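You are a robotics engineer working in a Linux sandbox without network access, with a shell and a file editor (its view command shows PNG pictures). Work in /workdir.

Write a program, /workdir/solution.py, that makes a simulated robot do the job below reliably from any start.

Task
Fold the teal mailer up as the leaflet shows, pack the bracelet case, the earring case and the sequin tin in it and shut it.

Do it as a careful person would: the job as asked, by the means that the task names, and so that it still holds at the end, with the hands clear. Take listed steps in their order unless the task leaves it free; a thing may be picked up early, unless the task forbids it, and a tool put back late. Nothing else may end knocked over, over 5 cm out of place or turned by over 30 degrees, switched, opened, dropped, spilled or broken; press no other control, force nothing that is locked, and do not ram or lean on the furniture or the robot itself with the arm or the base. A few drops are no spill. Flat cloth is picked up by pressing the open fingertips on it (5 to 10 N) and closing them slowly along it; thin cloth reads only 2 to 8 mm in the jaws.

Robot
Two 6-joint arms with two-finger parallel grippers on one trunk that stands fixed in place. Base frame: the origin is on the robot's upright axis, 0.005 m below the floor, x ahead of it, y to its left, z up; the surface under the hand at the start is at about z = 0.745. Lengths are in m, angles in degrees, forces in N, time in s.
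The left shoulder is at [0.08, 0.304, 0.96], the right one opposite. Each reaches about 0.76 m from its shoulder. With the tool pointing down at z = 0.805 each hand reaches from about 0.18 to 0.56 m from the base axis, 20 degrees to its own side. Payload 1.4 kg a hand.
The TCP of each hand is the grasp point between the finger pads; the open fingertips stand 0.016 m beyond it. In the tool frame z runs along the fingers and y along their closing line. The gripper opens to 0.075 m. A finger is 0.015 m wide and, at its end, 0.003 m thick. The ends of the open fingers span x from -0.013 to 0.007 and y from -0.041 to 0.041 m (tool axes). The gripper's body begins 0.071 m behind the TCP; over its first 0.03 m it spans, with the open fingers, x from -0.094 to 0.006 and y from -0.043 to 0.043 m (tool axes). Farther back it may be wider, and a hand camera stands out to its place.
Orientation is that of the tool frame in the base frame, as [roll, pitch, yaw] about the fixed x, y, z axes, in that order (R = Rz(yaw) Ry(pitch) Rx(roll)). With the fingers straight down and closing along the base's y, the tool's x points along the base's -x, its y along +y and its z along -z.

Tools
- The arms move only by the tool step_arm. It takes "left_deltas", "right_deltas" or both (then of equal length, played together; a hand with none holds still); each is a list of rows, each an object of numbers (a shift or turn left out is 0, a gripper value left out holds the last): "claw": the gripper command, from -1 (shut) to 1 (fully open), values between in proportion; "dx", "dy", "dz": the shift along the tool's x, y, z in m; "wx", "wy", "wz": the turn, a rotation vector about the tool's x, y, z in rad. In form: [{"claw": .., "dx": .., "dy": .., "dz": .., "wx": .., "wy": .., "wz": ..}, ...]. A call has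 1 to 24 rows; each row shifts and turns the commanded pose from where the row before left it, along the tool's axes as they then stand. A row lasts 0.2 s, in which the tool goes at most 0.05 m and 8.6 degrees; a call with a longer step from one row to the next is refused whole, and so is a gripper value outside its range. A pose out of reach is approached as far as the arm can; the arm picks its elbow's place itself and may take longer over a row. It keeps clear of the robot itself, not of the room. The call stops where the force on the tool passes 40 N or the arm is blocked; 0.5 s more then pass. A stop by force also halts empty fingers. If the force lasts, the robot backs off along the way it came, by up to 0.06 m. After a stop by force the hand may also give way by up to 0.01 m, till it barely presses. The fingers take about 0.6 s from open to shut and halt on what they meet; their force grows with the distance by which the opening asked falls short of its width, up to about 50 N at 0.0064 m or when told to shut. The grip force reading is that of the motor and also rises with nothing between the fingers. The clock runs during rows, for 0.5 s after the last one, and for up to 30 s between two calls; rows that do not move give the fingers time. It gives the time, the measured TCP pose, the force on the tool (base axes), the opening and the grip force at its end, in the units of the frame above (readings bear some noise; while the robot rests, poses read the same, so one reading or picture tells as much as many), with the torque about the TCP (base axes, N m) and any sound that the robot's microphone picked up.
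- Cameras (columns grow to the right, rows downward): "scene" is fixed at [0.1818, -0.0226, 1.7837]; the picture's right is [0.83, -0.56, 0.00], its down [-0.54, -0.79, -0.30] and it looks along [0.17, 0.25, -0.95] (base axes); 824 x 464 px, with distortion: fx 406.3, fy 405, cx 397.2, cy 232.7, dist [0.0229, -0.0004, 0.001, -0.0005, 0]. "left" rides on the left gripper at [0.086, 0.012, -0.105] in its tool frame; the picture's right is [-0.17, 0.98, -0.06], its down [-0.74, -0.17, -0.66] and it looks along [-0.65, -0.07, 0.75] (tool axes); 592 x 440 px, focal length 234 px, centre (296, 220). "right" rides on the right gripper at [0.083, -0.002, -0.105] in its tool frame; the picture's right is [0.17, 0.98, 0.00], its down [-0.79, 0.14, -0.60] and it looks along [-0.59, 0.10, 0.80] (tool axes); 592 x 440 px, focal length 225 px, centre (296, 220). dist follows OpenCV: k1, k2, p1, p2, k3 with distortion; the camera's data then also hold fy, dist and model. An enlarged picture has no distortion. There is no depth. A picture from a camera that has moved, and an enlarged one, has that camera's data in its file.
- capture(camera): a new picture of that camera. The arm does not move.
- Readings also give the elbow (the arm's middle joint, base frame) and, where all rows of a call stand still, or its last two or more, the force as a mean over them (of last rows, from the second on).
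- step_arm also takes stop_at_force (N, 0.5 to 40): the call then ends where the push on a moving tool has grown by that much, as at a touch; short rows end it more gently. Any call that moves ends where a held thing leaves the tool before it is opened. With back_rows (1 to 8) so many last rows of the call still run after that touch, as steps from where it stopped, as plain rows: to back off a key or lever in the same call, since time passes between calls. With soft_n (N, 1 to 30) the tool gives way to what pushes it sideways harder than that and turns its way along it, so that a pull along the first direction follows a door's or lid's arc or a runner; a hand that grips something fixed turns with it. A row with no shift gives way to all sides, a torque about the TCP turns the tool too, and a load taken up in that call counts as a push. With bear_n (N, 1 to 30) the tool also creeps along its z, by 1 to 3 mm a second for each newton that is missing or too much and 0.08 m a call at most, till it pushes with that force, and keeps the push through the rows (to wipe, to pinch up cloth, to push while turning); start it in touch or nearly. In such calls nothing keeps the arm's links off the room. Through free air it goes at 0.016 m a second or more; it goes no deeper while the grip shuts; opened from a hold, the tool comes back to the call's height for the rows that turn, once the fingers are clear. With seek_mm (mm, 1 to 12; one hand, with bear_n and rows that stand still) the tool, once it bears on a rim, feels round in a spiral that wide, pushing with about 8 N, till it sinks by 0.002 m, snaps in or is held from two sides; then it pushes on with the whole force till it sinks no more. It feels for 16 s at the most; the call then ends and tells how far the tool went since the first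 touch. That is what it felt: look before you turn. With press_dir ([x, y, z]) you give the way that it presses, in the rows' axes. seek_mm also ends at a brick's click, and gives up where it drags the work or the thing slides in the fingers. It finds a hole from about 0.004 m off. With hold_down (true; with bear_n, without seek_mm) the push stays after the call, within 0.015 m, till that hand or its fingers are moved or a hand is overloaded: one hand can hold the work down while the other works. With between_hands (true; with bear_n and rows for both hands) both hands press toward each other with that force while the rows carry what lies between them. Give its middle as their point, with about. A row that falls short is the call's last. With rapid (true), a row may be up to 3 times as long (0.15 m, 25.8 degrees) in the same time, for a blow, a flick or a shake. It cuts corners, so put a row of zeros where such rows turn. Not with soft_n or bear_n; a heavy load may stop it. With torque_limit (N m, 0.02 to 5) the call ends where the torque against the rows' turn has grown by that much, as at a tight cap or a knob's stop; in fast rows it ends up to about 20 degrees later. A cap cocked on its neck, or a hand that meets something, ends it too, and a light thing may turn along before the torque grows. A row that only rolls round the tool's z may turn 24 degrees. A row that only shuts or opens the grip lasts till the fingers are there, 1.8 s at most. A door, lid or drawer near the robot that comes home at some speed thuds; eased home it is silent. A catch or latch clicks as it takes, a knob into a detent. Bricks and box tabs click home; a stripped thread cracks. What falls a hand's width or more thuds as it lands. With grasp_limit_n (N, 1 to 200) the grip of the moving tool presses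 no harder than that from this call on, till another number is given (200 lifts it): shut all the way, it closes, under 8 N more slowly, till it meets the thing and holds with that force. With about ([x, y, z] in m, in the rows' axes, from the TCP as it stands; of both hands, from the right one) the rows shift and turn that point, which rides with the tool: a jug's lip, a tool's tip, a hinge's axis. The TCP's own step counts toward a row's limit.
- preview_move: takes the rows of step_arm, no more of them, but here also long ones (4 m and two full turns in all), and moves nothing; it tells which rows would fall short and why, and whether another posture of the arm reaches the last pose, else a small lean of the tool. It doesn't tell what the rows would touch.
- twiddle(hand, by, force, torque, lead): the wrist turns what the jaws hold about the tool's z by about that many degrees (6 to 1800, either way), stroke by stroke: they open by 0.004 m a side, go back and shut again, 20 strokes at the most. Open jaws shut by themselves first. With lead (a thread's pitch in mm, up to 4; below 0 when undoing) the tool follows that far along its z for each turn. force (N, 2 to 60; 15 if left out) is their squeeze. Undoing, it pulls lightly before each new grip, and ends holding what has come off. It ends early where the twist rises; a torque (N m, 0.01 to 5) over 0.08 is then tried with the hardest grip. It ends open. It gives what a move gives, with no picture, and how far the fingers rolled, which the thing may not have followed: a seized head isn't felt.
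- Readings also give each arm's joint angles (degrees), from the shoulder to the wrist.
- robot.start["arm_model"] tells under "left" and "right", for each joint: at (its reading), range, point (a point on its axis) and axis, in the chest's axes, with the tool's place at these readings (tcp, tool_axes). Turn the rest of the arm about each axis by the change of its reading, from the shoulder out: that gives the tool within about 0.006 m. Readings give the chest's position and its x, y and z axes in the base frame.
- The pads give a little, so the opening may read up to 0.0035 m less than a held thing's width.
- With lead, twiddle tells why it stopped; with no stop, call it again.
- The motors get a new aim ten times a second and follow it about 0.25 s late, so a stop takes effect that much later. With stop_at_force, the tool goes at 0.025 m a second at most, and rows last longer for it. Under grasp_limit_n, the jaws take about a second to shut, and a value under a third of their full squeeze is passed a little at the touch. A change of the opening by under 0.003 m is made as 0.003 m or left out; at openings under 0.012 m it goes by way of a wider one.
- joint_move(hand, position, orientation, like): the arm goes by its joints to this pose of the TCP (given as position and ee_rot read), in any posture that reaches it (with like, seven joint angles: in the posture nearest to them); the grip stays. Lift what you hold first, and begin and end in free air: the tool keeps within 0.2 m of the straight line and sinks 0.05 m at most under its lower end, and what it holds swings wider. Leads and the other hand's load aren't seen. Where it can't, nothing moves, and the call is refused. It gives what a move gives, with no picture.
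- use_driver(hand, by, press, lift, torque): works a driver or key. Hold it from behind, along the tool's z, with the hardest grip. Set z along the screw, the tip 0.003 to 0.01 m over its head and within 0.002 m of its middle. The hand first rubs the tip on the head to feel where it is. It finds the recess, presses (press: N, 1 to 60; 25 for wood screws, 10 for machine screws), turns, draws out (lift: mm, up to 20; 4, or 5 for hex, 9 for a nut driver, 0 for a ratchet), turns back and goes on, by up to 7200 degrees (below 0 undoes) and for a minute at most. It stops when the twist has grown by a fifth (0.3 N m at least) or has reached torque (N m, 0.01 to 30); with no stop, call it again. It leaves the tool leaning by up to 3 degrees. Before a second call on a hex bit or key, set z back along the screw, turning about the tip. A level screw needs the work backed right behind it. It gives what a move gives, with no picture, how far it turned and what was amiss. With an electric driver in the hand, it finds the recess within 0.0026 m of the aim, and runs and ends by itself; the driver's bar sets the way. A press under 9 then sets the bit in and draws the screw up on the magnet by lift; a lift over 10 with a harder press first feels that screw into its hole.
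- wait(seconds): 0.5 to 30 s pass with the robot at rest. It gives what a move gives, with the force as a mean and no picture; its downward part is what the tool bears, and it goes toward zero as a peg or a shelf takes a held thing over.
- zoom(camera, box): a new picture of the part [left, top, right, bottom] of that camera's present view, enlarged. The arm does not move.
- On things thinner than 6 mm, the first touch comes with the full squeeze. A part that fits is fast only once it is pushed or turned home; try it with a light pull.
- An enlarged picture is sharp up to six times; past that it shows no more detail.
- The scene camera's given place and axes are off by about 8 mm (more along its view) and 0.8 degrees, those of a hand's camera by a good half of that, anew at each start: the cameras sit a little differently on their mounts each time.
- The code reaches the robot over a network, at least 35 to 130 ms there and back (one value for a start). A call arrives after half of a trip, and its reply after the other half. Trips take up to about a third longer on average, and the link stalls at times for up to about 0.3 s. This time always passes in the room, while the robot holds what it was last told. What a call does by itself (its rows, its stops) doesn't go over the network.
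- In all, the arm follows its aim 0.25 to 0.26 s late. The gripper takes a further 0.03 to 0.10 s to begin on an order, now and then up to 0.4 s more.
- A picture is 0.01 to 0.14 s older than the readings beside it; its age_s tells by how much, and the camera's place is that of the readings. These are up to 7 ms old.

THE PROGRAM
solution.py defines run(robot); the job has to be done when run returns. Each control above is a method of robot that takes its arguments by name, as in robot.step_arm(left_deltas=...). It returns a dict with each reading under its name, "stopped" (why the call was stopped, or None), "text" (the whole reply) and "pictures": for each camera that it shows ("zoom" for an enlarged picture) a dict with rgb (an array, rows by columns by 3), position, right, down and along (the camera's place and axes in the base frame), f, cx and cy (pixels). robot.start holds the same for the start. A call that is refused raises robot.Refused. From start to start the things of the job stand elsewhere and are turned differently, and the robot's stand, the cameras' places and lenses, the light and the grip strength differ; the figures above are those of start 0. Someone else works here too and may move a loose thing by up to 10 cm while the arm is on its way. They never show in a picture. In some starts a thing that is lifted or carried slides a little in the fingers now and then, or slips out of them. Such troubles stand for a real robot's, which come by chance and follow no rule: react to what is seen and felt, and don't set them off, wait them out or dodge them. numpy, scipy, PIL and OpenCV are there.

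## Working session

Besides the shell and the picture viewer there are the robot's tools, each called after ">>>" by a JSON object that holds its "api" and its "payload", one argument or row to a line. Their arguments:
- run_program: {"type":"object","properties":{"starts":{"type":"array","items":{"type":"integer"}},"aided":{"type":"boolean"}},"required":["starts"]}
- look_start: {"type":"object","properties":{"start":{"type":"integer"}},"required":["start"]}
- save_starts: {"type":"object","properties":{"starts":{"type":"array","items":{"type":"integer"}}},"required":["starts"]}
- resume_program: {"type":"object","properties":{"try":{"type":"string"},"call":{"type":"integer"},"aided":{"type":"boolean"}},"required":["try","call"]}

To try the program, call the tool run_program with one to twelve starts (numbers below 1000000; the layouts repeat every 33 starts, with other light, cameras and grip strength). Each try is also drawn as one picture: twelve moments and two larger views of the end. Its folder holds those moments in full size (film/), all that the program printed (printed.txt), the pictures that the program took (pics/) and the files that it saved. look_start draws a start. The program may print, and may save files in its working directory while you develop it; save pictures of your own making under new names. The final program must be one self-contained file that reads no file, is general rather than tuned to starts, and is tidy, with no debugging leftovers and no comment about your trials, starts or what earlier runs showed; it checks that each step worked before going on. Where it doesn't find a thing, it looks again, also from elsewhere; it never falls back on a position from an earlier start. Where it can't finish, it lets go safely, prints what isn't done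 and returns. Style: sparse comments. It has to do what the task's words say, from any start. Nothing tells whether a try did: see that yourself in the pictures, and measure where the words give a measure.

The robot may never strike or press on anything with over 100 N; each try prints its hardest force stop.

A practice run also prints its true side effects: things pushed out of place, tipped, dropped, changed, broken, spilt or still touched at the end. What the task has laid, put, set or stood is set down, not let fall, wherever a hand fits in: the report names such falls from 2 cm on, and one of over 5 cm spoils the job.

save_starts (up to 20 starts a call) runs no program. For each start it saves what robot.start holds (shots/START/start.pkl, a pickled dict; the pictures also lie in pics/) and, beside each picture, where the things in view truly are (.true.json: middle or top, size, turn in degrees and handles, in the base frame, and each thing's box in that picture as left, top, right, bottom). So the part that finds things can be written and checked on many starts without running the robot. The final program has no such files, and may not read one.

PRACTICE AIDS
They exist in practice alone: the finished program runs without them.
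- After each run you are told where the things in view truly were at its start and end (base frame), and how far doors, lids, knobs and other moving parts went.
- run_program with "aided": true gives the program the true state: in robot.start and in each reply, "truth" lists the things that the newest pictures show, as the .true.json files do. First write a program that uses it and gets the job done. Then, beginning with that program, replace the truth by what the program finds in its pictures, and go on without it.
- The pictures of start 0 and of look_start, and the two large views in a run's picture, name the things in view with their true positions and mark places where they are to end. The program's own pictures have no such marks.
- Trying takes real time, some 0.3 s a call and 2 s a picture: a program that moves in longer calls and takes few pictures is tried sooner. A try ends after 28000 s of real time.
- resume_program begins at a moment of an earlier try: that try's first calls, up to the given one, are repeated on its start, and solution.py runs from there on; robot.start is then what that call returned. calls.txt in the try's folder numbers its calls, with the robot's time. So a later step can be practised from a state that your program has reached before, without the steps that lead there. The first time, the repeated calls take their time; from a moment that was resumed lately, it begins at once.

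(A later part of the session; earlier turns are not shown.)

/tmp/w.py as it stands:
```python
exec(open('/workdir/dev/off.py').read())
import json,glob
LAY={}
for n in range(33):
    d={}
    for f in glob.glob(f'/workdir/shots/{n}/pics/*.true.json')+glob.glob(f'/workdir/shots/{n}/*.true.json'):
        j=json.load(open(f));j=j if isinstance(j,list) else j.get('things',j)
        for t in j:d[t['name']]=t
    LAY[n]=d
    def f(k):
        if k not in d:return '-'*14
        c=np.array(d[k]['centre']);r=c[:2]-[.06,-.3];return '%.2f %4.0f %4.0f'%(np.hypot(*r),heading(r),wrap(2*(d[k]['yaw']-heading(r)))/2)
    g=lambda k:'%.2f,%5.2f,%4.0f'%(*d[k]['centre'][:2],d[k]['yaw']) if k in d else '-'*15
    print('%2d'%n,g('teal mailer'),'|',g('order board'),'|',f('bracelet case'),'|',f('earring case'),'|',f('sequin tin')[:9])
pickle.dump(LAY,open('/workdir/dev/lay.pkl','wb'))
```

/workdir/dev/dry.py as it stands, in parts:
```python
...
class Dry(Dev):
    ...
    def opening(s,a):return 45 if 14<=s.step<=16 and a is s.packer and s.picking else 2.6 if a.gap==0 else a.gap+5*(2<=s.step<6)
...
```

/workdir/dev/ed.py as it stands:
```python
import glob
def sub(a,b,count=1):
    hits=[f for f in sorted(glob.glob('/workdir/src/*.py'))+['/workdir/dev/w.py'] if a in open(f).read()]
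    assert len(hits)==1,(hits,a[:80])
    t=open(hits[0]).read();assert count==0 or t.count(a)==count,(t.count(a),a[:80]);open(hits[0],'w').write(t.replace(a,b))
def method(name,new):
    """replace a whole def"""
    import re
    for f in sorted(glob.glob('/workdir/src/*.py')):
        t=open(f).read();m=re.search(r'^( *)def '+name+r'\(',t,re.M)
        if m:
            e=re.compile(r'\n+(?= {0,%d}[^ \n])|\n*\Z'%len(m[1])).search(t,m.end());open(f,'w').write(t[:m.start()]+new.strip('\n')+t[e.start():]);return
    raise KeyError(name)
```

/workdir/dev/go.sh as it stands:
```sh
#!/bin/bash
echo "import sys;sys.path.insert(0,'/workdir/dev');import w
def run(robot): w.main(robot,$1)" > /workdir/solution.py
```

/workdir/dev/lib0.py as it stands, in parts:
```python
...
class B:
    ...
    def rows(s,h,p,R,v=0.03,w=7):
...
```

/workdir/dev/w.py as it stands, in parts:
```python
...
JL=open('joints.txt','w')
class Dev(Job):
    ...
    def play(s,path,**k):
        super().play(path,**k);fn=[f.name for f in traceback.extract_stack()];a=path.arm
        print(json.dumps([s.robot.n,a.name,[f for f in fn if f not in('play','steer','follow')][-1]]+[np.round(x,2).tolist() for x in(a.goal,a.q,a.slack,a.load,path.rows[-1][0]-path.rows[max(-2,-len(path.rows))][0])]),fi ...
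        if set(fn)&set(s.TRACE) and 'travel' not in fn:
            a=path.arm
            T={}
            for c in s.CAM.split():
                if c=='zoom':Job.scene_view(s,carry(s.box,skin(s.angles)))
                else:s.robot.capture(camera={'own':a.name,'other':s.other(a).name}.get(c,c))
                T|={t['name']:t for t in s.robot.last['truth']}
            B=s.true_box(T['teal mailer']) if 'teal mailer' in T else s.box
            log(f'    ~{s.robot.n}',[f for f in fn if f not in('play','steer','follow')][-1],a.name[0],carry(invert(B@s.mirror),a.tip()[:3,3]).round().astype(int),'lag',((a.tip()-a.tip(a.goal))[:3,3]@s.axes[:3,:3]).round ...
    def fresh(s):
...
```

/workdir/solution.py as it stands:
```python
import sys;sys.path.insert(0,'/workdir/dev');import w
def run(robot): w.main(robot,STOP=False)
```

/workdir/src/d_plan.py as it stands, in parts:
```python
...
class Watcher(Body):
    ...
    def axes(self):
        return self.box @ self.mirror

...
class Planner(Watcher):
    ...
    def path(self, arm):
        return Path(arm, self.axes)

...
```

>>> {"api": "run_program", "payload": {
  "starts": [4,5,6,7,8,10],
  "aided": true
}}

```text
start 4: the program ran to its end; ended at 1732 s after 930 calls; force stops 0; side effects: order board was pushed out of place; picture: runs/106_start4/film.png
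truly, at the start (base frame, m): teal mailer middle [0.431, 0.388, 0.744], turned -49.0 degrees; bracelet case middle [0.592, -0.025, 0.76], turned -60.0 degrees; teal mailer inside top [0.434, 0.391, 0.746], turned -49.0 degrees; earring case middle [0.513, 0.022, 0.76], turned 76.0 degrees; sequin tin middle [0.443, 0.087, 0.76], turned 46.0 degrees; teal mailer left front ear middle [0.281, 0.419, 0.744], turned to -0.0 degrees (shut 90.0, open 0.0); teal mailer front wall middle [0.361, 0.327, 0.744], turned to 0.0 degrees (shut 90.0, open 0.0); teal mailer left outer wall middle [0.345, 0.486, 0.744], turned to 0.0 degrees (shut 90.0, open 0.0); teal mailer left wall top middle [0.322, 0.512, 0.744], turned to 0.0 degrees (shut 90.0, open 0.0); teal mailer right front ear middle [0.443, 0.236, 0.744], turned to -0.0 degrees (shut 90.0, open 0.0); teal mailer left inner wall middle [0.299, 0.538, 0.744], turned to 0.0 degrees (shut 90.0, open 0.0); teal mailer right outer wall middle [0.517, 0.291, 0.744], turned to 0.0 degrees (shut 90.0, open 0.0); teal mailer left back ear middle [0.419, 0.541, 0.744], turned to 0.0 degrees (shut 90.0, open 0.0); teal mailer back wall middle [0.501, 0.45, 0.744], turned to -0.0 degrees (shut 90.0, open 0.0); teal mailer right wall top middle [0.54, 0.265, 0.744], turned to 0.0 degrees (shut 90.0, open 0.0); teal mailer right inner wall middle [0.563, 0.239, 0.744], turned to 0.0 degrees (shut 90.0, open 0.0)
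truly, at the end (base frame, m): teal mailer middle [0.387, 0.099, 0.744], turned -76.0 degrees; teal mailer right wall top middle [0.411, 0.007, 0.809], turned to 71.9 degrees (shut 90.0, open 0.0); teal mailer right front ear middle [0.378, -0.002, 0.775], turned to 89.6 degrees (shut 90.0, open 0.0); teal mailer right outer wall middle [0.412, 0.004, 0.776], turned to 89.8 degrees (shut 90.0, open 0.0); teal mailer right inner wall middle [0.41, 0.011, 0.778], turned to 107.1 degrees (shut 90.0, open 0.0); teal mailer right lid wing middle [0.409, 0.016, 0.782], turned to 93.5 degrees (shut 90.0, open 0.0); teal mailer left wall top middle [0.364, 0.191, 0.808], turned to 80.9 degrees (shut 90.0, open 0.0); teal mailer left outer wall middle [0.363, 0.195, 0.776], turned to 89.6 degrees (shut 90.0, open 0.0); teal mailer left inner wall middle [0.365, 0.188, 0.777], turned to 98.4 degrees (shut 90.0, open 0.0); teal mailer left front ear middle [0.33, 0.183, 0.775], turned to 89.5 degrees (shut 90.0, open 0.0); teal mailer left lid wing middle [0.366, 0.182, 0.782], turned to 93.4 degrees (shut 90.0, open 0.0); polishing cloth middle [0.495, 0.881, 0.76], its own corners [[0.534, 0.964, 0.743], [0.482, 0.963, 0.751], [0.488, 0.785, 0.743], [0.579, 0.882, 0.756]], 29% lying open; teal mailer front wall middle [0.327, 0.084, 0.776], turned to 89.2 degrees (shut 90.0, open 0.0)
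truly, parts that move: teal mailer left front ear turns from 90 (shut) to 0 (open) degrees: -0 at the start, -23.8 to 154.9 on the way, 89.5 at the end; teal mailer front wall turns from 90 (shut) to 0 (open) degrees: 0 at the start, 0 to 147.3 on the way, 89.2 at the end; teal mailer left outer wall turns from 90 (shut) to 0 (open) degrees: 0 at the start, -0.1 to 90.4 on the way, 89.6 at the end; teal mailer left wall top turns from 90 (shut) to 0 (open) degrees: 0 at the start, -0.7 to 88.8 on the way, 80.9 at the end; teal mailer right front ear turns from 90 (shut) to 0 (open) degrees: -0 at the start, -23.8 to 151.4 on the way, 89.6 at the end; teal mailer left inner wall turns from 90 (shut) to 0 (open) degrees: 0 at the start, -0.1 to 110.9 on the way, 98.4 at the end; teal mailer right outer wall turns from 90 (shut) to 0 (open) degrees: 0 at the start, -0.1 to 90.4 on the way, 89.8 at the end; teal mailer left back ear turns from 90 (shut) to 0 (open) degrees: 0 at the start, -58.9 to 158.5 on the way, 89.6 at the end
While trying to start the tuck flap: the fingers do not catch the flap.
While trying to pack the sequin tin: the sequin tin is not in sight.
While trying to pack the sequin tin: the sequin tin is not in sight.
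While trying to pack the sequin tin: the sequin tin is not in sight.
While trying to pack the sequin tin: the sequin tin is not in sight.

start 5: the program ran to its end; ended at 1698 s after 886 calls; force stops 0; side effects: none; picture: runs/106_start5/film.png
truly, at the start (base frame, m): teal mailer middle [0.438, 0.118, 0.737], turned -114.0 degrees; bracelet case middle [0.47, -0.264, 0.753], turned 171.0 degrees; teal mailer inside top [0.442, 0.116, 0.739], turned -114.0 degrees; earring case middle [0.352, -0.247, 0.753], turned -33.0 degrees; sequin tin middle [0.288, -0.221, 0.753], turned 109.0 degrees; order board middle [0.381, -0.24, 0.74], turned -98.0 degrees; teal mailer right front ear middle [0.304, 0.044, 0.737], turned to -0.0 degrees (shut 90.0, open 0.0); teal mailer right inner wall middle [0.356, -0.064, 0.737], turned to 0.0 degrees (shut 90.0, open 0.0); teal mailer front wall middle [0.353, 0.156, 0.737], turned to 0.0 degrees (shut 90.0, open 0.0); teal mailer right outer wall middle [0.384, -0.001, 0.737], turned to 0.0 degrees (shut 90.0, open 0.0); teal mailer right wall top middle [0.37, -0.032, 0.737], turned to 0.0 degrees (shut 90.0, open 0.0); teal mailer right back ear middle [0.471, -0.032, 0.737], turned to 0.0 degrees (shut 90.0, open 0.0); teal mailer left front ear middle [0.405, 0.267, 0.737], turned to -0.0 degrees (shut 90.0, open 0.0); teal mailer back wall middle [0.523, 0.079, 0.737], turned to -0.0 degrees (shut 90.0, open 0.0); teal mailer right lid wing middle [0.561, -0.059, 0.737], turned to 0.0 degrees (shut 90.0, open 0.0); teal mailer left outer wall middle [0.492, 0.236, 0.737], turned to 0.0 degrees (shut 90.0, open 0.0)
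truly, at the end (base frame, m): teal mailer middle [0.405, 0.077, 0.737], turned -88.0 degrees; order board middle [0.382, -0.24, 0.74], turned -98.0 degrees; teal mailer right wall top middle [0.409, -0.018, 0.801], turned to 73.0 degrees (shut 90.0, open 0.0); teal mailer left wall top middle [0.402, 0.172, 0.801], turned to 76.8 degrees (shut 90.0, open 0.0); teal mailer right front ear middle [0.374, -0.02, 0.768], turned to 89.6 degrees (shut 90.0, open 0.0); teal mailer right outer wall middle [0.409, -0.022, 0.769], turned to 89.8 degrees (shut 90.0, open 0.0); teal mailer left front ear middle [0.367, 0.17, 0.768], turned to 89.6 degrees (shut 90.0, open 0.0); teal mailer left outer wall middle [0.402, 0.175, 0.769], turned to 89.7 degrees (shut 90.0, open 0.0)
truly, parts that move: teal mailer right front ear turns from 90 (shut) to 0 (open) degrees: -0 at the start, -37.6 to 152.1 on the way, 89.6 at the end; teal mailer right inner wall turns from 90 (shut) to 0 (open) degrees: 0 at the start, -0.1 to 122 on the way, 106.1 at the end; teal mailer front wall turns from 90 (shut) to 0 (open) degrees: 0 at the start, 0 to 151.3 on the way, 89.1 at the end; teal mailer right outer wall turns from 90 (shut) to 0 (open) degrees: 0 at the start, -0.1 to 90.5 on the way, 89.8 at the end; teal mailer right wall top turns from 90 (shut) to 0 (open) degrees: 0 at the start, -0.4 to 89.1 on the way, 73 at the end; teal mailer right back ear turns from 90 (shut) to 0 (open) degrees: 0 at the start, -60 to 157.4 on the way, 89.6 at the end; teal mailer left front ear turns from 90 (shut) to 0 (open) degrees: -0 at the start, -37.6 to 156.2 on the way, 89.6 at the end; teal mailer back wall turns from 90 (shut) to 0 (open) degrees: -0 at the start, -0.2 to 155.7 on the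 way, 91.2 at the end
While trying to pack the bracelet case: the bracelet case has moved.

start 6: the program ran to its end; ended at 1559 s after 856 calls; force stops 1, the hardest at 40 N; side effects: none; picture: runs/106_start6/film.png
truly, at the start (base frame, m): teal mailer middle [0.407, 0.087, 0.748], turned -100.0 degrees; bracelet case middle [0.309, -0.118, 0.765], turned 21.0 degrees; teal mailer inside top [0.411, 0.086, 0.749], turned -100.0 degrees; earring case middle [0.408, -0.137, 0.765], turned -26.0 degrees; sequin tin middle [0.497, -0.183, 0.765], turned -108.0 degrees; teal mailer front wall middle [0.316, 0.104, 0.748], turned to 0.0 degrees (shut 90.0, open 0.0); order board middle [0.384, -0.146, 0.752], turned 69.0 degrees; teal mailer right front ear middle [0.295, -0.017, 0.748], turned to -0.0 degrees (shut 90.0, open 0.0); teal mailer right inner wall middle [0.371, -0.109, 0.748], turned to -0.0 degrees (shut 90.0, open 0.0); teal mailer right wall top middle [0.377, -0.075, 0.748], turned to -0.0 degrees (shut 90.0, open 0.0); teal mailer left front ear middle [0.339, 0.224, 0.748], turned to -0.0 degrees (shut 90.0, open 0.0); teal mailer right outer wall middle [0.384, -0.041, 0.748], turned to 0.0 degrees (shut 90.0, open 0.0); teal mailer left outer wall middle [0.431, 0.215, 0.748], turned to -0.0 degrees (shut 90.0, open 0.0); teal mailer right back ear middle [0.475, -0.05, 0.748], turned to 0.0 degrees (shut 90.0, open 0.0); teal mailer left wall top middle [0.437, 0.249, 0.748], turned to -0.0 degrees (shut 90.0, open 0.0); teal mailer back wall middle [0.499, 0.07, 0.748], turned to 0.0 degrees (shut 90.0, open 0.0)
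truly, at the end (base frame, m): teal mailer middle [0.56, 0.027, 0.748], turned -81.0 degrees; bracelet case middle [0.596, 0.035, 0.758], turned 99.0 degrees; earring case middle [0.549, -0.006, 0.758], turned 7.0 degrees; sequin tin middle [0.545, 0.058, 0.758], turned -22.0 degrees; order board middle [0.376, -0.139, 0.751], turned 71.0 degrees; polishing cloth middle [0.538, 0.767, 0.764], its own corners [[0.591, 0.843, 0.747], [0.539, 0.851, 0.754], [0.515, 0.673, 0.747], [0.621, 0.753, 0.759]], 29% lying open; teal mailer tuck flap middle [0.496, 0.017, 0.869], turned to 54.4 degrees (shut 90.0, open 0.0); teal mailer right lid wing middle [0.57, -0.058, 0.826], turned to 93.3 degrees (shut 90.0, open 0.0); teal mailer right wall top middle [0.575, -0.067, 0.812], turned to 72.6 degrees (shut 90.0, open 0.0); teal mailer right outer wall middle [0.576, -0.07, 0.78], turned to 89.8 degrees (shut 90.0, open 0.0)
truly, parts that move: teal mailer front wall turns from 90 (shut) to 0 (open) degrees: 0 at the start, 0 to 146.9 on the way, 90.7 at the end; teal mailer right front ear turns from 90 (shut) to 0 (open) degrees: -0 at the start, -22.1 to 156 on the way, 89.6 at the end; teal mailer right inner wall turns from 90 (shut) to 0 (open) degrees: -0 at the start, -0.1 to 121.2 on the way, 106.5 at the end; teal mailer right wall top turns from 90 (shut) to 0 (open) degrees: -0 at the start, -0.3 to 95.7 on the way, 72.6 at the end; teal mailer left front ear turns from 90 (shut) to 0 (open) degrees: -0 at the start, -22.1 to 157.4 on the way, 89.6 at the end; teal mailer right outer wall turns from 90 (shut) to 0 (open) degrees: 0 at the start, 0 to 90.4 on the way, 89.8 at the end; teal mailer left outer wall turns from 90 (shut) to 0 (open) degrees: -0 at the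 start, -0.1 to 90.4 on the way, 89.6 at the end; teal mailer right back ear turns from 90 (shut) to 0 (open) degrees: 0 at the start, -50.3 to 159.2 on the way, 89.6 at the end
While trying to start the front wall: stopped in row 16 (left hand): the force on the tool passed its limit at 40 N (the readings are from after the stop); the commanded pose is now the measured one.
While trying to shut the lid: the jaws missed the card.
While trying to shut the lid: the mailer has moved.
While trying to shut the lid: the mailer has moved.

start 7: the program ran to its end; ended at 1080 s after 606 calls; force stops 0; side effects: none; picture: runs/106_start7/film.png
truly, at the start (base frame, m): teal mailer middle [0.391, 0.213, 0.735], turned -75.0 degrees; bracelet case middle [0.577, -0.14, 0.751], turned -32.0 degrees; teal mailer inside top [0.395, 0.214, 0.737], turned -75.0 degrees; earring case middle [0.465, -0.141, 0.751], turned -67.0 degrees; sequin tin middle [0.374, -0.126, 0.751], turned 77.0 degrees; teal mailer front wall middle [0.301, 0.189, 0.735], turned to 0.0 degrees (shut 90.0, open 0.0); order board middle [0.486, -0.13, 0.738], turned -105.0 degrees; teal mailer right front ear middle [0.333, 0.071, 0.735], turned to -0.0 degrees (shut 90.0, open 0.0); teal mailer right inner wall middle [0.442, 0.02, 0.735], turned to 0.0 degrees (shut 90.0, open 0.0); teal mailer left front ear middle [0.271, 0.308, 0.735], turned to -0.0 degrees (shut 90.0, open 0.0); teal mailer right wall top middle [0.433, 0.053, 0.735], turned to 0.0 degrees (shut 90.0, open 0.0); teal mailer right outer wall middle [0.424, 0.087, 0.735], turned to 0.0 degrees (shut 90.0, open 0.0); teal mailer left outer wall middle [0.357, 0.338, 0.735], turned to 0.0 degrees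 (shut 90.0, open 0.0); teal mailer back wall middle [0.481, 0.237, 0.735], turned to -0.0 degrees (shut 90.0, open 0.0); teal mailer left wall top middle [0.348, 0.372, 0.735], turned to 0.0 degrees (shut 90.0, open 0.0); teal mailer right back ear middle [0.511, 0.118, 0.735], turned to 0.0 degrees (shut 90.0, open 0.0)
truly, at the end (base frame, m): teal mailer middle [0.414, 0.123, 0.735], turned -88.0 degrees; bracelet case middle [0.577, -0.14, 0.751], turned -32.0 degrees; teal mailer inside top [0.418, 0.123, 0.737], turned -88.0 degrees; earring case middle [0.465, -0.141, 0.751], turned -67.0 degrees; sequin tin middle [0.374, -0.126, 0.751], turned 77.0 degrees; order board middle [0.486, -0.13, 0.738], turned -105.0 degrees; teal mailer right lid wing middle [0.49, 0.015, 0.858], turned to 0.1 degrees (shut 90.0, open 0.0); teal mailer right wall top middle [0.418, 0.028, 0.799], turned to 74.8 degrees (shut 90.0, open 0.0); teal mailer right outer wall middle [0.418, 0.025, 0.767], turned to 89.7 degrees (shut 90.0, open 0.0); teal mailer left lid wing middle [0.481, 0.236, 0.858], turned to -0.1 degrees (shut 90.0, open 0.0); teal mailer right inner wall middle [0.418, 0.032, 0.769], turned to 104.4 degrees (shut 90.0, open 0.0); teal mailer left wall top middle [0.411, 0.218, 0.799], turned to 78.4 degrees (shut 90.0, open 0.0); teal mailer left front ear middle [0.376, 0.217, 0.766], turned to 89.5 degrees (shut 90.0, open 0.0); teal mailer left outer wall middle [0.411, 0.221, 0.767], turned to 89.7 degrees (shut 90.0, open 0.0); teal mailer left inner wall middle [0.411, 0.214, 0.768], turned to 100.8 degrees (shut 90.0, open 0.0)
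truly, parts that move: teal mailer front wall turns from 90 (shut) to 0 (open) degrees: 0 at the start, 0 to 151.8 on the way, 89 at the end; teal mailer right front ear turns from 90 (shut) to 0 (open) degrees: -0 at the start, -39.1 to 155.8 on the way, 89.6 at the end; teal mailer right inner wall turns from 90 (shut) to 0 (open) degrees: 0 at the start, 0 to 111.2 on the way, 104.4 at the end; teal mailer left front ear turns from 90 (shut) to 0 (open) degrees: -0 at the start, -39.1 to 156.7 on the way, 89.5 at the end; teal mailer right wall top turns from 90 (shut) to 0 (open) degrees: 0 at the start, -0.1 to 96.8 on the way, 74.8 at the end; teal mailer right outer wall turns from 90 (shut) to 0 (open) degrees: 0 at the start, 0 to 90.4 on the way, 89.7 at the end; teal mailer left outer wall turns from 90 (shut) to 0 (open) degrees: 0 at the start, -0.1 to 90.4 on the way, 89.7 at the end; teal mailer back wall turns from 90 (shut) to 0 (open) degrees: -0 at the start, -0 to 158.6 on the way, 88.8 at the end
While trying to pack the bracelet case: the bracelet case is not in sight.
While trying to pack the bracelet case: the bracelet case has moved.
While trying to pack the bracelet case: the bracelet case has moved.
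While trying to pack the bracelet case: the bracelet case has moved.
While trying to pack the bracelet case: the bracelet case has moved.
While trying to pack the bracelet case: the bracelet case has moved.

start 8: the program ran to its end; ended at 1346 s after 726 calls; force stops 0; side effects: none; picture: runs/106_start8/film.png
truly, at the start (base frame, m): teal mailer middle [0.342, 0.377, 0.739], turned -92.0 degrees; bracelet case middle [0.446, -0.093, 0.755], turned 143.0 degrees; teal mailer inside top [0.346, 0.377, 0.74], turned -92.0 degrees; earring case middle [0.344, -0.093, 0.755], turned -27.0 degrees; sequin tin middle [0.272, -0.1, 0.755], turned -167.0 degrees; teal mailer right outer wall middle [0.339, 0.247, 0.739], turned to 0.0 degrees (shut 90.0, open 0.0); teal mailer right wall top middle [0.338, 0.212, 0.739], turned to 0.0 degrees (shut 90.0, open 0.0); teal mailer right back ear middle [0.431, 0.252, 0.739], turned to 0.0 degrees (shut 90.0, open 0.0); teal mailer back wall middle [0.435, 0.374, 0.739], turned to -0.0 degrees (shut 90.0, open 0.0); teal mailer right front ear middle [0.247, 0.257, 0.739], turned to -0.0 degrees (shut 90.0, open 0.0); order board middle [0.366, -0.101, 0.742], turned -84.0 degrees; teal mailer front wall middle [0.25, 0.379, 0.739], turned to 0.0 degrees (shut 90.0, open 0.0); teal mailer right inner wall middle [0.337, 0.178, 0.739], turned to 0.0 degrees (shut 90.0, open 0.0); teal mailer right lid wing middle [0.525, 0.261, 0.739], turned to 0.0 degrees (shut 90.0, open 0.0); teal mailer lid middle [0.527, 0.372, 0.739], turned to 0.0 degrees (shut 90.0, open 0.0); teal mailer left outer wall middle [0.346, 0.507, 0.739], turned to 0.0 degrees (shut 90.0, open 0.0)
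truly, at the end (base frame, m): teal mailer middle [0.411, 0.132, 0.739], turned -53.0 degrees; bracelet case middle [0.439, -0.083, 0.755], turned 145.0 degrees; teal mailer inside top [0.414, 0.134, 0.74], turned -53.0 degrees; earring case middle [0.338, -0.089, 0.755], turned -24.0 degrees; sequin tin middle [0.266, -0.098, 0.755], turned -164.0 degrees; teal mailer left lid wing middle [0.414, 0.273, 0.859], turned to 1.0 degrees (shut 90.0, open 0.0); order board middle [0.36, -0.095, 0.742], turned -82.0 degrees; teal mailer left inner wall middle [0.292, 0.289, 0.75], turned to 21.5 degrees (shut 90.0, open 0.0); teal mailer left wall top middle [0.311, 0.263, 0.739], turned to 0.2 degrees (shut 90.0, open 0.0); teal mailer left back ear middle [0.382, 0.234, 0.772], turned to 81.0 degrees (shut 90.0, open 0.0); teal mailer tuck flap middle [0.495, 0.195, 0.943], turned to 19.2 degrees (shut 90.0, open 0.0); teal mailer left outer wall middle [0.333, 0.235, 0.739], turned to 0.2 degrees (shut 90.0, open 0.0); teal mailer lid middle [0.481, 0.185, 0.858], turned to -10.9 degrees (shut 90.0, open 0.0); teal mailer left front ear middle [0.322, 0.188, 0.771], turned to 81.8 degrees (shut 90.0, open 0.0); teal mailer right front ear middle [0.442, 0.032, 0.771], turned to 84.1 degrees (shut 90.0, open 0.0); teal mailer right wall top middle [0.494, 0.023, 0.792], turned to 40.7 degrees (shut 90.0, open 0.0)
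truly, parts that move: teal mailer right outer wall turns from 90 (shut) to 0 (open) degrees: 0 at the start, -0.1 to 90.5 on the way, 51.8 at the end; teal mailer right wall top turns from 90 (shut) to 0 (open) degrees: 0 at the start, -3.4 to 74.3 on the way, 40.7 at the end; teal mailer right back ear turns from 90 (shut) to 0 (open) degrees: 0 at the start, -66.6 to 155.2 on the way, 82.6 at the end; teal mailer back wall turns from 90 (shut) to 0 (open) degrees: -0 at the start, -0 to 157.6 on the way, 83.1 at the end; teal mailer right front ear turns from 90 (shut) to 0 (open) degrees: -0 at the start, -29 to 158.9 on the way, 84.1 at the end; teal mailer front wall turns from 90 (shut) to 0 (open) degrees: 0 at the start, 0 to 149.2 on the way, 86.3 at the end; teal mailer right inner wall turns from 90 (shut) to 0 (open) degrees: 0 at the start, -2.9 to 123.6 on the way, 72.1 at the end; teal mailer right lid wing turns from 90 (shut) to 0 (open) degrees: 0 at the start, 0 to 0.4 on the way, 0.3 at the end

start 10: the program ran to its end; ended at 222 s after 134 calls; force stops 6, the hardest at 46 N; side effects: none; picture: runs/106_start10/film.png
truly, at the start (base frame, m): teal mailer middle [0.418, 0.217, 0.735], turned -80.0 degrees; bracelet case middle [0.507, -0.218, 0.751], turned 131.0 degrees; teal mailer inside top [0.422, 0.217, 0.737], turned -80.0 degrees; earring case middle [0.461, -0.131, 0.751], turned 104.0 degrees; sequin tin middle [0.406, -0.085, 0.751], turned 108.0 degrees; teal mailer front wall middle [0.327, 0.201, 0.735], turned to 0.0 degrees (shut 90.0, open 0.0); teal mailer right front ear middle [0.349, 0.08, 0.735], turned to -0.0 degrees (shut 90.0, open 0.0); teal mailer left front ear middle [0.307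, 0.322, 0.735], turned to -0.0 degrees (shut 90.0, open 0.0); teal mailer right outer wall middle [0.44, 0.089, 0.735], turned to 0.0 degrees (shut 90.0, open 0.0); teal mailer left outer wall middle [0.396, 0.345, 0.735], turned to 0.0 degrees (shut 90.0, open 0.0); teal mailer right wall top middle [0.446, 0.054, 0.735], turned to 0.0 degrees (shut 90.0, open 0.0); teal mailer left wall top middle [0.39, 0.379, 0.735], turned to 0.0 degrees (shut 90.0, open 0.0); teal mailer right inner wall middle [0.452, 0.021, 0.735], turned to 0.0 degrees (shut 90.0, open 0.0); teal mailer back wall middle [0.51, 0.233, 0.735], turned to -0.0 degrees (shut 90.0, open 0.0); teal mailer right back ear middle [0.529, 0.112, 0.735], turned to 0.0 degrees (shut 90.0, open 0.0); teal mailer left inner wall middle [0.384, 0.413, 0.735], turned to 0.0 degrees (shut 90.0, open 0.0)
truly, at the end (base frame, m): teal mailer middle [0.448, 0.24, 0.735], turned -85.0 degrees; bracelet case middle [0.507, -0.218, 0.751], turned 131.0 degrees; teal mailer inside top [0.452, 0.241, 0.737], turned -85.0 degrees; earring case middle [0.461, -0.131, 0.751], turned 104.0 degrees; sequin tin middle [0.406, -0.085, 0.751], turned 108.0 degrees; teal mailer left inner wall middle [0.429, 0.439, 0.735], turned to 0.0 degrees (shut 90.0, open 0.0); teal mailer left wall top middle [0.432, 0.404, 0.735], turned to 0.2 degrees (shut 90.0, open 0.0); teal mailer left front ear middle [0.345, 0.353, 0.735], turned to 0.1 degrees (shut 90.0, open 0.0); teal mailer left outer wall middle [0.435, 0.37, 0.735], turned to 0.0 degrees (shut 90.0, open 0.0); order board middle [0.464, -0.162, 0.738], turned -142.0 degrees; teal mailer left back ear middle [0.528, 0.371, 0.735], turned to 0.0 degrees (shut 90.0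, open 0.0); teal mailer front wall middle [0.355, 0.231, 0.735], turned to 0.0 degrees (shut 90.0, open 0.0)
truly, parts that move: teal mailer front wall turns from 90 (shut) to 0 (open) degrees: 0 at the start, 0 to 0.1 on the way, 0 at the end; teal mailer right front ear turns from 90 (shut) to 0 (open) degrees: -0 at the start, -0 to -0 on the way, 0 at the end; teal mailer left front ear turns from 90 (shut) to 0 (open) degrees: -0 at the start, -0 to 0.1 on the way, 0.1 at the end; teal mailer right outer wall turns from 90 (shut) to 0 (open) degrees: 0 at the start, 0 to 0.1 on the way, 0 at the end; teal mailer left outer wall turns from 90 (shut) to 0 (open) degrees: 0 at the start, 0 to 0 on the way, 0 at the end; teal mailer right wall top turns from 90 (shut) to 0 (open) degrees: 0 at the start, 0 to 0 on the way, 0 at the end; teal mailer left wall top turns from 90 (shut) to 0 (open) degrees: 0 at the start, 0 to 0.2 on the way, 0.2 at the end; teal mailer right inner wall turns from 90 (shut) to 0 (open) degrees: 0 at the start, 0 to 0 on the way, 0 at the end
While trying to start the front wall: stopped in row 3 (left hand): the force on the tool passed its limit at 44 N (the readings are from after the stop); the commanded pose is now the measured one.
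While trying to start the front wall: stopped in row 3 (left hand): the force on the tool passed its limit at 46 N (the readings are from after the stop); the commanded pose is now the measured one.
While trying to start the front wall: stopped in row 9 (left hand): the force on the tool passed its limit at 41 N (the readings are from after the stop); the commanded pose is now the measured one.
While trying to start the front wall: stopped in row 3 (left hand): the force on the tool passed its limit at 45 N (the readings are from after the stop); the commanded pose is now the measured one.
While trying to start the front wall: stopped in row 9 (left hand): the force on the tool passed its limit at 42 N (the readings are from after the stop); the commanded pose is now the measured one.
While trying to start the front wall: stopped in row 3 (left hand): the force on the tool passed its limit at 46 N (the readings are from after the stop); the commanded pose is now the measured one.
```

```bash
cd /workdir; python3 dev/s.py 106 | cut -c1-1500; sed -n '/^\[2\]/,$p' runs/106_start10/log.txt | cut -c1-150 | head -40
```

```text
106_start10: [2]!stopped in row 3 (left hand): force on tool passed@lift_flap! !stopped in row 3 (left hand): force on tool passed@lift_flap! !stopped in row 9 (left hand): force on tool passed@lift_flap! !stopped in row 3 (left hand): force on tool passed@lift_flap! !stopped in row 9 (left hand): force on tool passed@lift_flap! !stopped in row 3 (left hand): force on tool passed@lift_flap! STOPPED at 2 start the front wall 

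106_start4: [2]15 14 26 [3]23 [4]> 20 [5]> !fingers do not catch flap@lift_flap! 14 19 [6]> lean5 lean6 lean5 lean5 lean5 lean6 89 [7]> > > > > > > > 84 [8]> 82 [9]> 81 [10]> 84 [11]> 83 [12]> clk 72 [13]> clk 81 [14][ 8 33 10 ] [15][-32 -20 10 ] [16]!sequin tin is not in sight@pick_up<bring! !sequin tin is not in sight@pick_up<bring! !sequin tin is not in sight@pick_up<bring! !sequin tin is not in sight@pick_up<bring! [ 32 -24 10 ] [17]> 94 [18]94 [19]57 [20]DONE #930 t=1732 real=2537 91 

106_start5: [2]> 18 23 [3]22 [4]24 [5]> > 18 [6]> lean8 89 [7]> 88 [8]> 84 [9]> 82 [10]> 82 [11]> 82 [12]> clk 46 46 46 > 73 [13]clk 77 [14]> !bracelet case has moved@over_thing<pick_up! [-3 30 10 ] [15][ 28 -17 10 ] [16]> [-34 -21 10 ] [17]> 94 [18]> 93 [19]56 [20]DONE #886 t=1698 real=2545 91 

106_start6: [2]> 14 !stopped in row 16 (left hand): force on tool passe@lift_flap! 29 [3]22 [4]20 [5]> > > 18 [6]> lean5 lean6 lean6 lean5 lean8 87 [7]> 83 [8]> 85 [9]82 [10]84 [11]82 [12]> clk 72 [13]> clk 81 [14]> [-0 34 10 ] [15][ 29 -22 10 ] [16]> [-30 -22 10 ] [17]> 94 [18]93 [19]61 [20]51 53 54 > !jaws missed card@take_front<tow! > !mailer has moved@approach<tow! > !mailer has moved@approach<tow! STOPPED at 20 shut the lid 

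106_start7: [2]20 21 [3]22 [4]23 [5]> 16 [6]> lean6 lean7 lean6 lean6 lean4 lean7 91 [7]> 88 [8]> 83 [9]> 82 [10]> 82 [11]> 82 [12]> clk 75 [13]> clk 78 [14]!bracelet case is not in sight@pick_up<bring! !bracelet case has moved@over_thing<pick_up! !bracelet case has moved@over_thing<pick_up! !bracelet case has moved@over_thing<pick_up! !bracelet case has moved@over_thing<pick_up! !bracelet case has moved@over_thing<pick_up! STOPPED at 14 pack the bracelet case 

106_start8: [2]> > 24 [3]22 [4]22 [5]> > > 17 [6]> lean6 lean6 lean6 lean5 lean5 lean8 90 [7]> > 49 > 86 [8]82 [9]> 83 [10]> 82 [11]83 [12]> 22 22 38 > 37 > 41 STOPPED at 12 lock the right wall 41 

[2] start the front wall #40 t=64 real=61
  station 11 r l,90,35,38
  #43 451,241,735 y-85 |523,0.98 e0,-2,0 Lfe-4
  #48 !! stopped in row 3 (left hand): the force on the tool passed its limit at 44 N (the readings are from after the stop); the commanded pose is no
  TROUBLE Trouble('stopped in row 3 (left hand): the force on the tool passed its limit at 44 N (the readings are from after the stop); the commanded 
  #55 452,241,735 y-85 |382,0.99 e-1,-0,0 Lfe-5 Lbe-6
  thing sequin tin [-2.1  1.1  0.4]
  thing earring case [ 1.5  0.4 -0.4]
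  thing bracelet case [ 2.   0.3 -0.8]
  station 14 r l,90,-35,38
  #59 452,241,735 y-85 |458,0.98 e-0,-3,0
  #64 !! stopped in row 3 (left hand): the force on the tool passed its limit at 46 N (the readings are from after the stop); the commanded pose is no
  TROUBLE Trouble('stopped in row 3 (left hand): the force on the tool passed its limit at 46 N (the readings are from after the stop); the commanded 
  #71 451,241,735 y-85 |384,0.99 e0,-0,0 Lfe-4
  thing sequin tin [-2.2  1.1  0.4]
  thing earring case [ 1.4  0.3 -0.1]
  thing bracelet case [ 2.5  0.8 -1.7]
  station 14 r l,90,35,38
  #75 451,241,735 y-85 |520,0.97 e-0,-2,0 Lfe-6 Lbe-5
  #79 !! stopped in row 9 (left hand): the force on the tool passed its limit at 41 N (the readings are from after the stop); the commanded pose is no
  TROUBLE Trouble('stopped in row 9 (left hand): the force on the tool passed its limit at 41 N (the readings are from after the stop); the commanded 
  #86 451,241,735 y-85 |381,0.99 e-0,-0,0 Lfe-8 Lbe-5
  thing sequin tin [-2.2  1.1  0.4]
  thing earring case [ 1.6  0.4 -0.1]
  thing bracelet case [ 2.1  0.3 -0.8]
  station 16 r l,90,35,38
  #90 451,241,735 y-85 |515,0.97 e0,-3,0 Lfe-6 Lbe-6
  #95 !! stopped in row 3 (left hand): the force on the tool passed its limit at 45 N (the readings are from after the stop); the commanded pose is no
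  TROUBLE Trouble('stopped in row 3 (left hand): the force on the tool passed its limit at 45 N (the readings are from after the stop); the commanded 
  #102 450,240,735 y-85 |381,0.99 e-1,-0,0 Lfe-8 Lbe-6
  thing sequin tin [-2.2  1.1  0.4]
  thing earring case [ 2.1  0.5 -0.9]
  thing bracelet case [ 2.4  0.8 -1.7]
  station 17 r l,90,35,38
  #106 450,240,735 y-85 |514,0.97 e-1,-3,0 Lfe-7 Lbe-7
  #110 !! stopped in row 9 (left hand): the force on the tool passed its limit at 42 N (the readings are from after the stop); the commanded pose is n
  TROUBLE Trouble('stopped in row 9 (left hand): the force on the tool passed its limit at 42 N (the readings are from after the stop); the commanded 
  #117 450,240,735 y-85 |381,0.99 e-1,-0,0 Lfe-6 Lbe-6
  thing sequin tin [-2.2  1.   0.4]
  thing earring case [ 1.7 -0.1 -1.2]
```

```bash
cd /workdir
cat dev/jl.py; sed -n 40,52p runs/106_start10/calls.txt | cut -c1-200; python3 dev/jl.py 106_start10 43 49; grep -h probe runs/106_start*/log.txt | awk '{print $NF}' | sort | uniq -c | tr '\n' ' '; grep -n "cal\|box err" runs/106_start10/log.txt | head -3; cat dev/devkit.py | head -50
```

```text
"""jl.py run a b: tip pose (mailer axes), lag, per call"""
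import sys,glob,os;sys.path.insert(0,'/workdir/dev');os.chdir('/tmp');from w import *
d=f'/workdir/runs/{sys.argv[1]}/';lo,hi=map(int,sys.argv[2:4])
D=[pickle.load(open(f,'rb')) for f in sorted(glob.glob(d+'ck*.pkl'))];D=[x for x in D if x[0]<=lo][-1][2]
L=pickle.load(open([f for f in sorted(glob.glob(d+'look_*.pkl')) if int(f[-8:-4])>lo][0],'rb'));AX=L['prior'][0]@np.diag([SIGN[L['side']],1,1,1.]);o=[];last=None
for l in open(d+'joints.txt'):
    n,a,fn,goal,q,*_=json.loads(l)
    if lo<=n<=hi:
        A=D['arms'][a];p,g=(carry(invert(AX),A.tip(np.array(x))[:3,3]) for x in(q,goal));o.append((f'\n{fn} {a[0]} ' if (fn,a)!=last else '')+f'#{n} %d,%d,%d(%d,%d,%d)'%(*np.round(p),*np.round(p-g)));last=fn,a
print(' '.join(o))
40 64.4 s capture
41 71.2 s step_arm
42 71.3 s capture
43 71.4 s zoom
44 73.3 s step_arm
45 74.0 s step_arm
46 74.8 s step_arm
47 77.2 s step_arm
48 78.4 s step_arm
49 79.2 s joint_move
50 80.0 s joint_move
51 82.0 s step_arm
52 84.0 s step_arm

lift_flap l #44 34,-93,10(-1,-1,1) #45 35,-93,11(0,-1,1) #46 34,-92,11(-1,-1,1) #47 33,-100,5(-2,-8,5)
      1 Fz19       4 Fz20       6 Fz21       5 Fz22      11 Fz23       7 Fz24       5 Fz25       4 Fz26       5 Fz27       2 Fz28       1 Fz29 2:  cal 10 [2.4 1.3 3.8] [-0.  -2.   0.4  0.6 -1.4  0.2] [ 0.5 -5.5  1.3] [ 0.8 -0.2 -0.5 -0.2  3.2 -0.5] [2.5 0.3 2.4]
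3:  box err [ 0.8 -2.6 -2.8] 0.16 [0.734, 0.737]
import pickle,numpy as np,time
np.set_printoptions(suppress=True,precision=1,linewidth=220)
LOG=open('log.txt','w');TRACE=open('trace.txt','w');CALLS=open('calls.pkl','wb')
def log(*a): print(*a,file=LOG);LOG.flush()
SHORT={'front wall':'F','back wall':'B','lid':'L','tuck flap':'T'}
for s in('left','right'):
    for k,v in {'front ear':'fe','back ear':'be','outer wall':'o','wall top':'t','inner wall':'i','lid wing':'w'}.items():SHORT[s+' '+k]=s[0].upper()+v
def truthline(tr):
    o=[]
    for t in tr:
        n=t['name']
        if n=='teal mailer':o.insert(0,"%.0f,%.0f,%.0f"%tuple(np.array(t['centre'])*1e3)+f" y{t['yaw']:.0f}"+(f" t{t['tilt']}" if t['tilt'] else ''))
        elif n[12:] in SHORT and abs(t.get('now',0))>.5:o.append(f"{SHORT[n[12:]]}={t['now']:.0f}")
    return ' '.join(o[:1]+sorted(o[1:]))
class Spy:
    """Counts calls, keeps replies and logs what is unusual."""
    def __init__(s,robot,n=0):s._r=robot;s.start=robot.start;s.Refused=robot.Refused;s.n=n;s.truth={};s.calls=[];s.t=0;s._tr(robot.start)
    def _tr(s,r):
        for t in r.get('truth') or []:s.truth[t['name']]=t
    def __getattr__(s,k):
        f=getattr(s._r,k)
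        def g(**a):
            try:r=f(**a)
            except s.Refused as e:log('   REFUSED',k,str(e)[:200]);raise
            s.n+=1;pickle.dump((s.n,k,a),CALLS);CALLS.flush();s._tr(r);s.t=r.get('time_s',s.t);s.last=r
            if r.get('truth'):print(f'#{s.n}',truthline(r['truth']),file=TRACE,flush=True)
            if k not in('capture','zoom'):
                x=[l for l in r['text'].split('\n') if not l.startswith(('time_s','left_','right_','chest','left joints allow','right joints allow','stops so far'))]
                if x:log(f'  #{s.n} !!',' | '.join(x)[:300])
            return r
        return g
```

```bash
cd /workdir && grep -h "  cal" runs/10[36]_start*/log.txt; cat > /tmp/e.py <<'E'
import sys;sys.path.insert(0,'dev')
from ed import *
sub("path.rows[max(-2,-len(path.rows))][0])]),file=JL","path.rows[max(-2,-len(path.rows))][0],s.reply[a.name+'_force'])]),file=JL")
sub("'g%.0f'%s.opening(a),truthline","'g%.0f'%s.opening(a),'F',(np.array(s.reply[a.name+'_force'])@s.axes[:3,:3]).round().astype(int),truthline")
E
python3 /tmp/e.py; for r in 103_start1 103_start2 103_start3 106_start4 106_start5 106_start6 106_start7 106_start8; do echo $r; sed -n '/^\[2\]/,/^\[3\]/p' runs/$r/log.txt | grep -v "thing\|TROUBLE\|^\[" | sed -E 's/\|.*//; s/ +/ /g; s/probe//; s/,7.. y/ y/' | cut -c1-60 | tr '\n' ';'; echo; done; bash dev/go.sh "ck='106_start10/ck02.pkl',until=3,TRIES=1,TRACE=['lift_flap'],CAM='own'"
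```

```text
  cal 10 [0.6 0.6 0.7] [-0.2 -1.2  0.3  0.   1.4 -2.8] [ 0.2 -1.7  3.9] [ 1.5  0.1 -1.4 -1.7  1.  -0.8] [ 0.9 -0.5 -0.3]
  cal 10 [0.8 0.7 0.6] [-1.4 -0.4  0.2  0.3 -0.6 -2.1] [-5.9 -0.8  4.5] [ 0.7 -0.7  0.1 -2.2 -0.3  0.9] [-1.6 -2.9  2.7]
  cal 10 [0.5 1.1 0.8] [-0.9 -0.  -0.4  4.6  0.4 -1.3] [-1.2 -3.3 -0.4] [ 0.9 -0.3  0.7  0.5  0.6  1.6] [1.9 3.4 2.3]
  cal 10 [0.7 0.7 0.6] [-1.7 -0.7  0.   0.5 -1.   3.1] [ 1.3 -1.3 -4.7] [ 1.8 -0.5 -0.6 -1.7  2.7 -0.5] [-1.  -4.2  5.9]
  cal 10 [2.4 1.3 3.8] [-0.  -2.   0.4  0.6 -1.4  0.2] [ 0.5 -5.5  1.3] [ 0.8 -0.2 -0.5 -0.2  3.2 -0.5] [2.5 0.3 2.4]
  cal 9 [0.8 0.6 0.8] [-1.7 -0.7  0.5  2.1 -0.6  1. ] [ 5.5  1.6 -9. ] [ 2.  -0.2 -0.3 -2.   2.   0.2] [-4.8  4.2  3.8]
  cal 10 [0.4 0.9 0.8] [-1.9 -0.6  0.9  2.8 -0.5  1.4] [ 3.8 -0.7 -4.1] [ 1.4 -1.6  1.3 -1.3  0.  -0.1] [ 0.3 -4.  -0.6]
  cal 9 [0.4 1.  0.5] [-0.4 -0.6  1.9  1.  -2.7 -0.1] [ 0.4 -0.4 -1.8] [-0.6 -0.7  1.7  2.3 -0.4  1.2] [10.4 -2.3 -9. ]
  cal 10 [0.5 0.9 0.7] [ 0.7 -1.1  0.4  0.2 -0.  -1.6] [ 2.8 -5.8 -3.6] [ 0.4 -0.1  0.   2.1  3.2 -2.2] [-4.6  2.6  8. ]
  cal 10 [0.9 0.8 0.6] [-1.4 -0.9  0.2  3.9  1.   2.1] [ 5.4 -6.4 -9.2] [ 0.8 -0.5  0.4  0.3 -1.  -1.4] [-5.8  1.3  1.9]
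103_start1
 station 10 r l,-90,35,45; #62 360,200 y-90 ;  -4.0: +-2.2 f4 dz2.1 Fz28;  -2.8: +7.9 f14 dz2.1 Fz25; #72 361,201 y-90 F=20 ; station 5 r l,-90,-35,45; #75 361,201 y-90 F=20 ;  -4.0: +-0.6 f6 dz2.4 Fz26;  -2.8: +10.2 f10 dz2.1 Fz23; #85 360,201 y-90 F=32 ;
103_start2
 station 7 r l,90,35,38; #34 468,107 y-176 ;  -4.0: +-2.3 f5 dz2.3 Fz25;  -2.8: +3.6 f10 dz2.2 Fz23; #45 469,108 y-175 F=16 ; station 9 r l,90,35,45; #48 469,108 y-175 F=16 ;  -4.0: +-0.1 f2 dz2.5 Fz24;  -2.8: +-0.5 f6 dz2.4 Fz22;  -1.6: +-0.9 f11 dz2.3 Fz21;  -0.4: +-0.5 f9 dz1.2 Fz22;  0.8: +-0.9 f9 dz0.4 Fz22;  2.0: +-0.5 f16 dz2.4 Fz22; #63 !! stopped in row 18 (left hand): the force on the tool; #70 472,106 y-177 Rfe=1 Rw=1 ; station 9 r l,90,35,38; #74 472,106 y-177 F=16 Rbe=1 Rfe=1 Ro=1 ;  -4.0: +-1.5 f7 dz2.5 Fz24;  -2.8: +3.0 f10 dz2.2 Fz22; #85 471,108 y-177 F=26 Rbe=1 Rfe=1 ;
103_start3
 station 16 r l,-90,-35,38; #33 441,228 y-104 ;  -4.0: +-1.8 f0 dz2.3 Fz27;  -2.8: +3.8 f11 dz2.0 Fz22; #43 442,228 y-103 F=14 ; station 18>16 L426,269,-102; #47 442,228 y-103 F=14 ; #52 428,268 y-102 F=14 ; station 8 r l,-90,35,38; #56 428,268 y-102 F=14 ;  -4.0: +-0.9 f6 dz2.0 Fz27;  -2.8: +4.9 f14 dz2.1 Fz24; #67 428,267 y-102 F=20 ; station 8 r l,90,35,38; #71 428,267 y-102 F=20 ;  -4.0: +-1.6 f7 dz2.3 Fz26;  -2.8: +7.4 f9 dz1.9 Fz23; #82 425,268 y-102 F=24 ;
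106_start4
 station 8 r l,-90,-35,38; #33 431,388 y-49 ;  -4.0: +-1.8 f6 dz1.9 Fz25;  -2.8: +7.0 f15 dz1.8 Fz21; #44 431,388 y-49 F=15 ; station 8 r l,90,-35,45; #48 431,388 y-49 F=15 ;  -4.0: +-0.3 f6 dz1.7 Fz26; #57 431,387 y-49 F=14 ; station 8 r l,90,-35,45; #60 431,387 y-49 F=14 ;  -4.0: +-1.2 f4 dz2.0 Fz28; #69 427,383 y-50 F=26 ;
106_start5
 station 21>14 L396,235,-112; #33 438,118 y-114 ; #38 421,245 y-106 ; station 7 r l,-90,-35,45; #42 421,245 y-106 ;  -4.0: +-1.8 f2 dz1.8 Fz27;  -2.8: +5.3 f12 dz1.5 Fz21; #53 420,245 y-106 F=18 ; station 7 r l,-90,-35,38; #56 420,245 y-106 F=18 ;  -4.0: +-1.1 f3 dz2.1 Fz27; #64 418,246 y-106 F=23 ;
106_start6
 station 21>14 L364,196,-104; #61 430,165 y-104 ; #66 386,204 y-97 ; station 5 r l,90,-35,45; #69 386,204 y-97 ;  -4.0: +-1.3 f7 dz1.2 Fz29;  -2.8: +5.8 f15 dz1.4 Fz24; #79 386,204 y-97 F=14 ; station 5 r l,90,35,45; #82 386,204 y-97 F=14 ;  -4.0: +-0.4 f4 dz1.0 Fz27; #88 !! stopped in row 16 (left hand): the force on the tool; #95 378,204 y-98 F=16 ; station 5 r l,-90,-35,45; #99 378,204 y-98 F=16 ;  -4.0: +-1.7 f6 dz2.1 Fz26; #108 374,205 y-98 F=29 ;
106_start7
 station 5 r l,-90,-35,45; #33 391,213 y-75 ;  -4.0: +-0.2 f5 dz2.0 Fz26;  -2.8: +5.2 f13 dz1.9 Fz21; #44 391,213 y-75 F=20 ; station 7 r l,-90,-35,45; #47 391,213 y-75 F=20 ;  -4.0: +-1.1 f6 dz2.1 Fz28; #58 385,214 y-76 F=21 ;
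106_start8
 station 5136>28 L340,420,-89; #33 342,377 y-92 ; #38 359,418 y-94 ; station 13>9 L322,428,-92; #41 359,418 y-94 ; #46 342,418 y-92 ; station 9 r l,90,-35,52; #49 342,418 y-92 ;  -4.0: +0.5 f14 dz2.2 Fz27;  -2.8: +8.3 f11 dz1.9 Fz21; #60 343,417 y-92 F=24 Lo=1 ;
```

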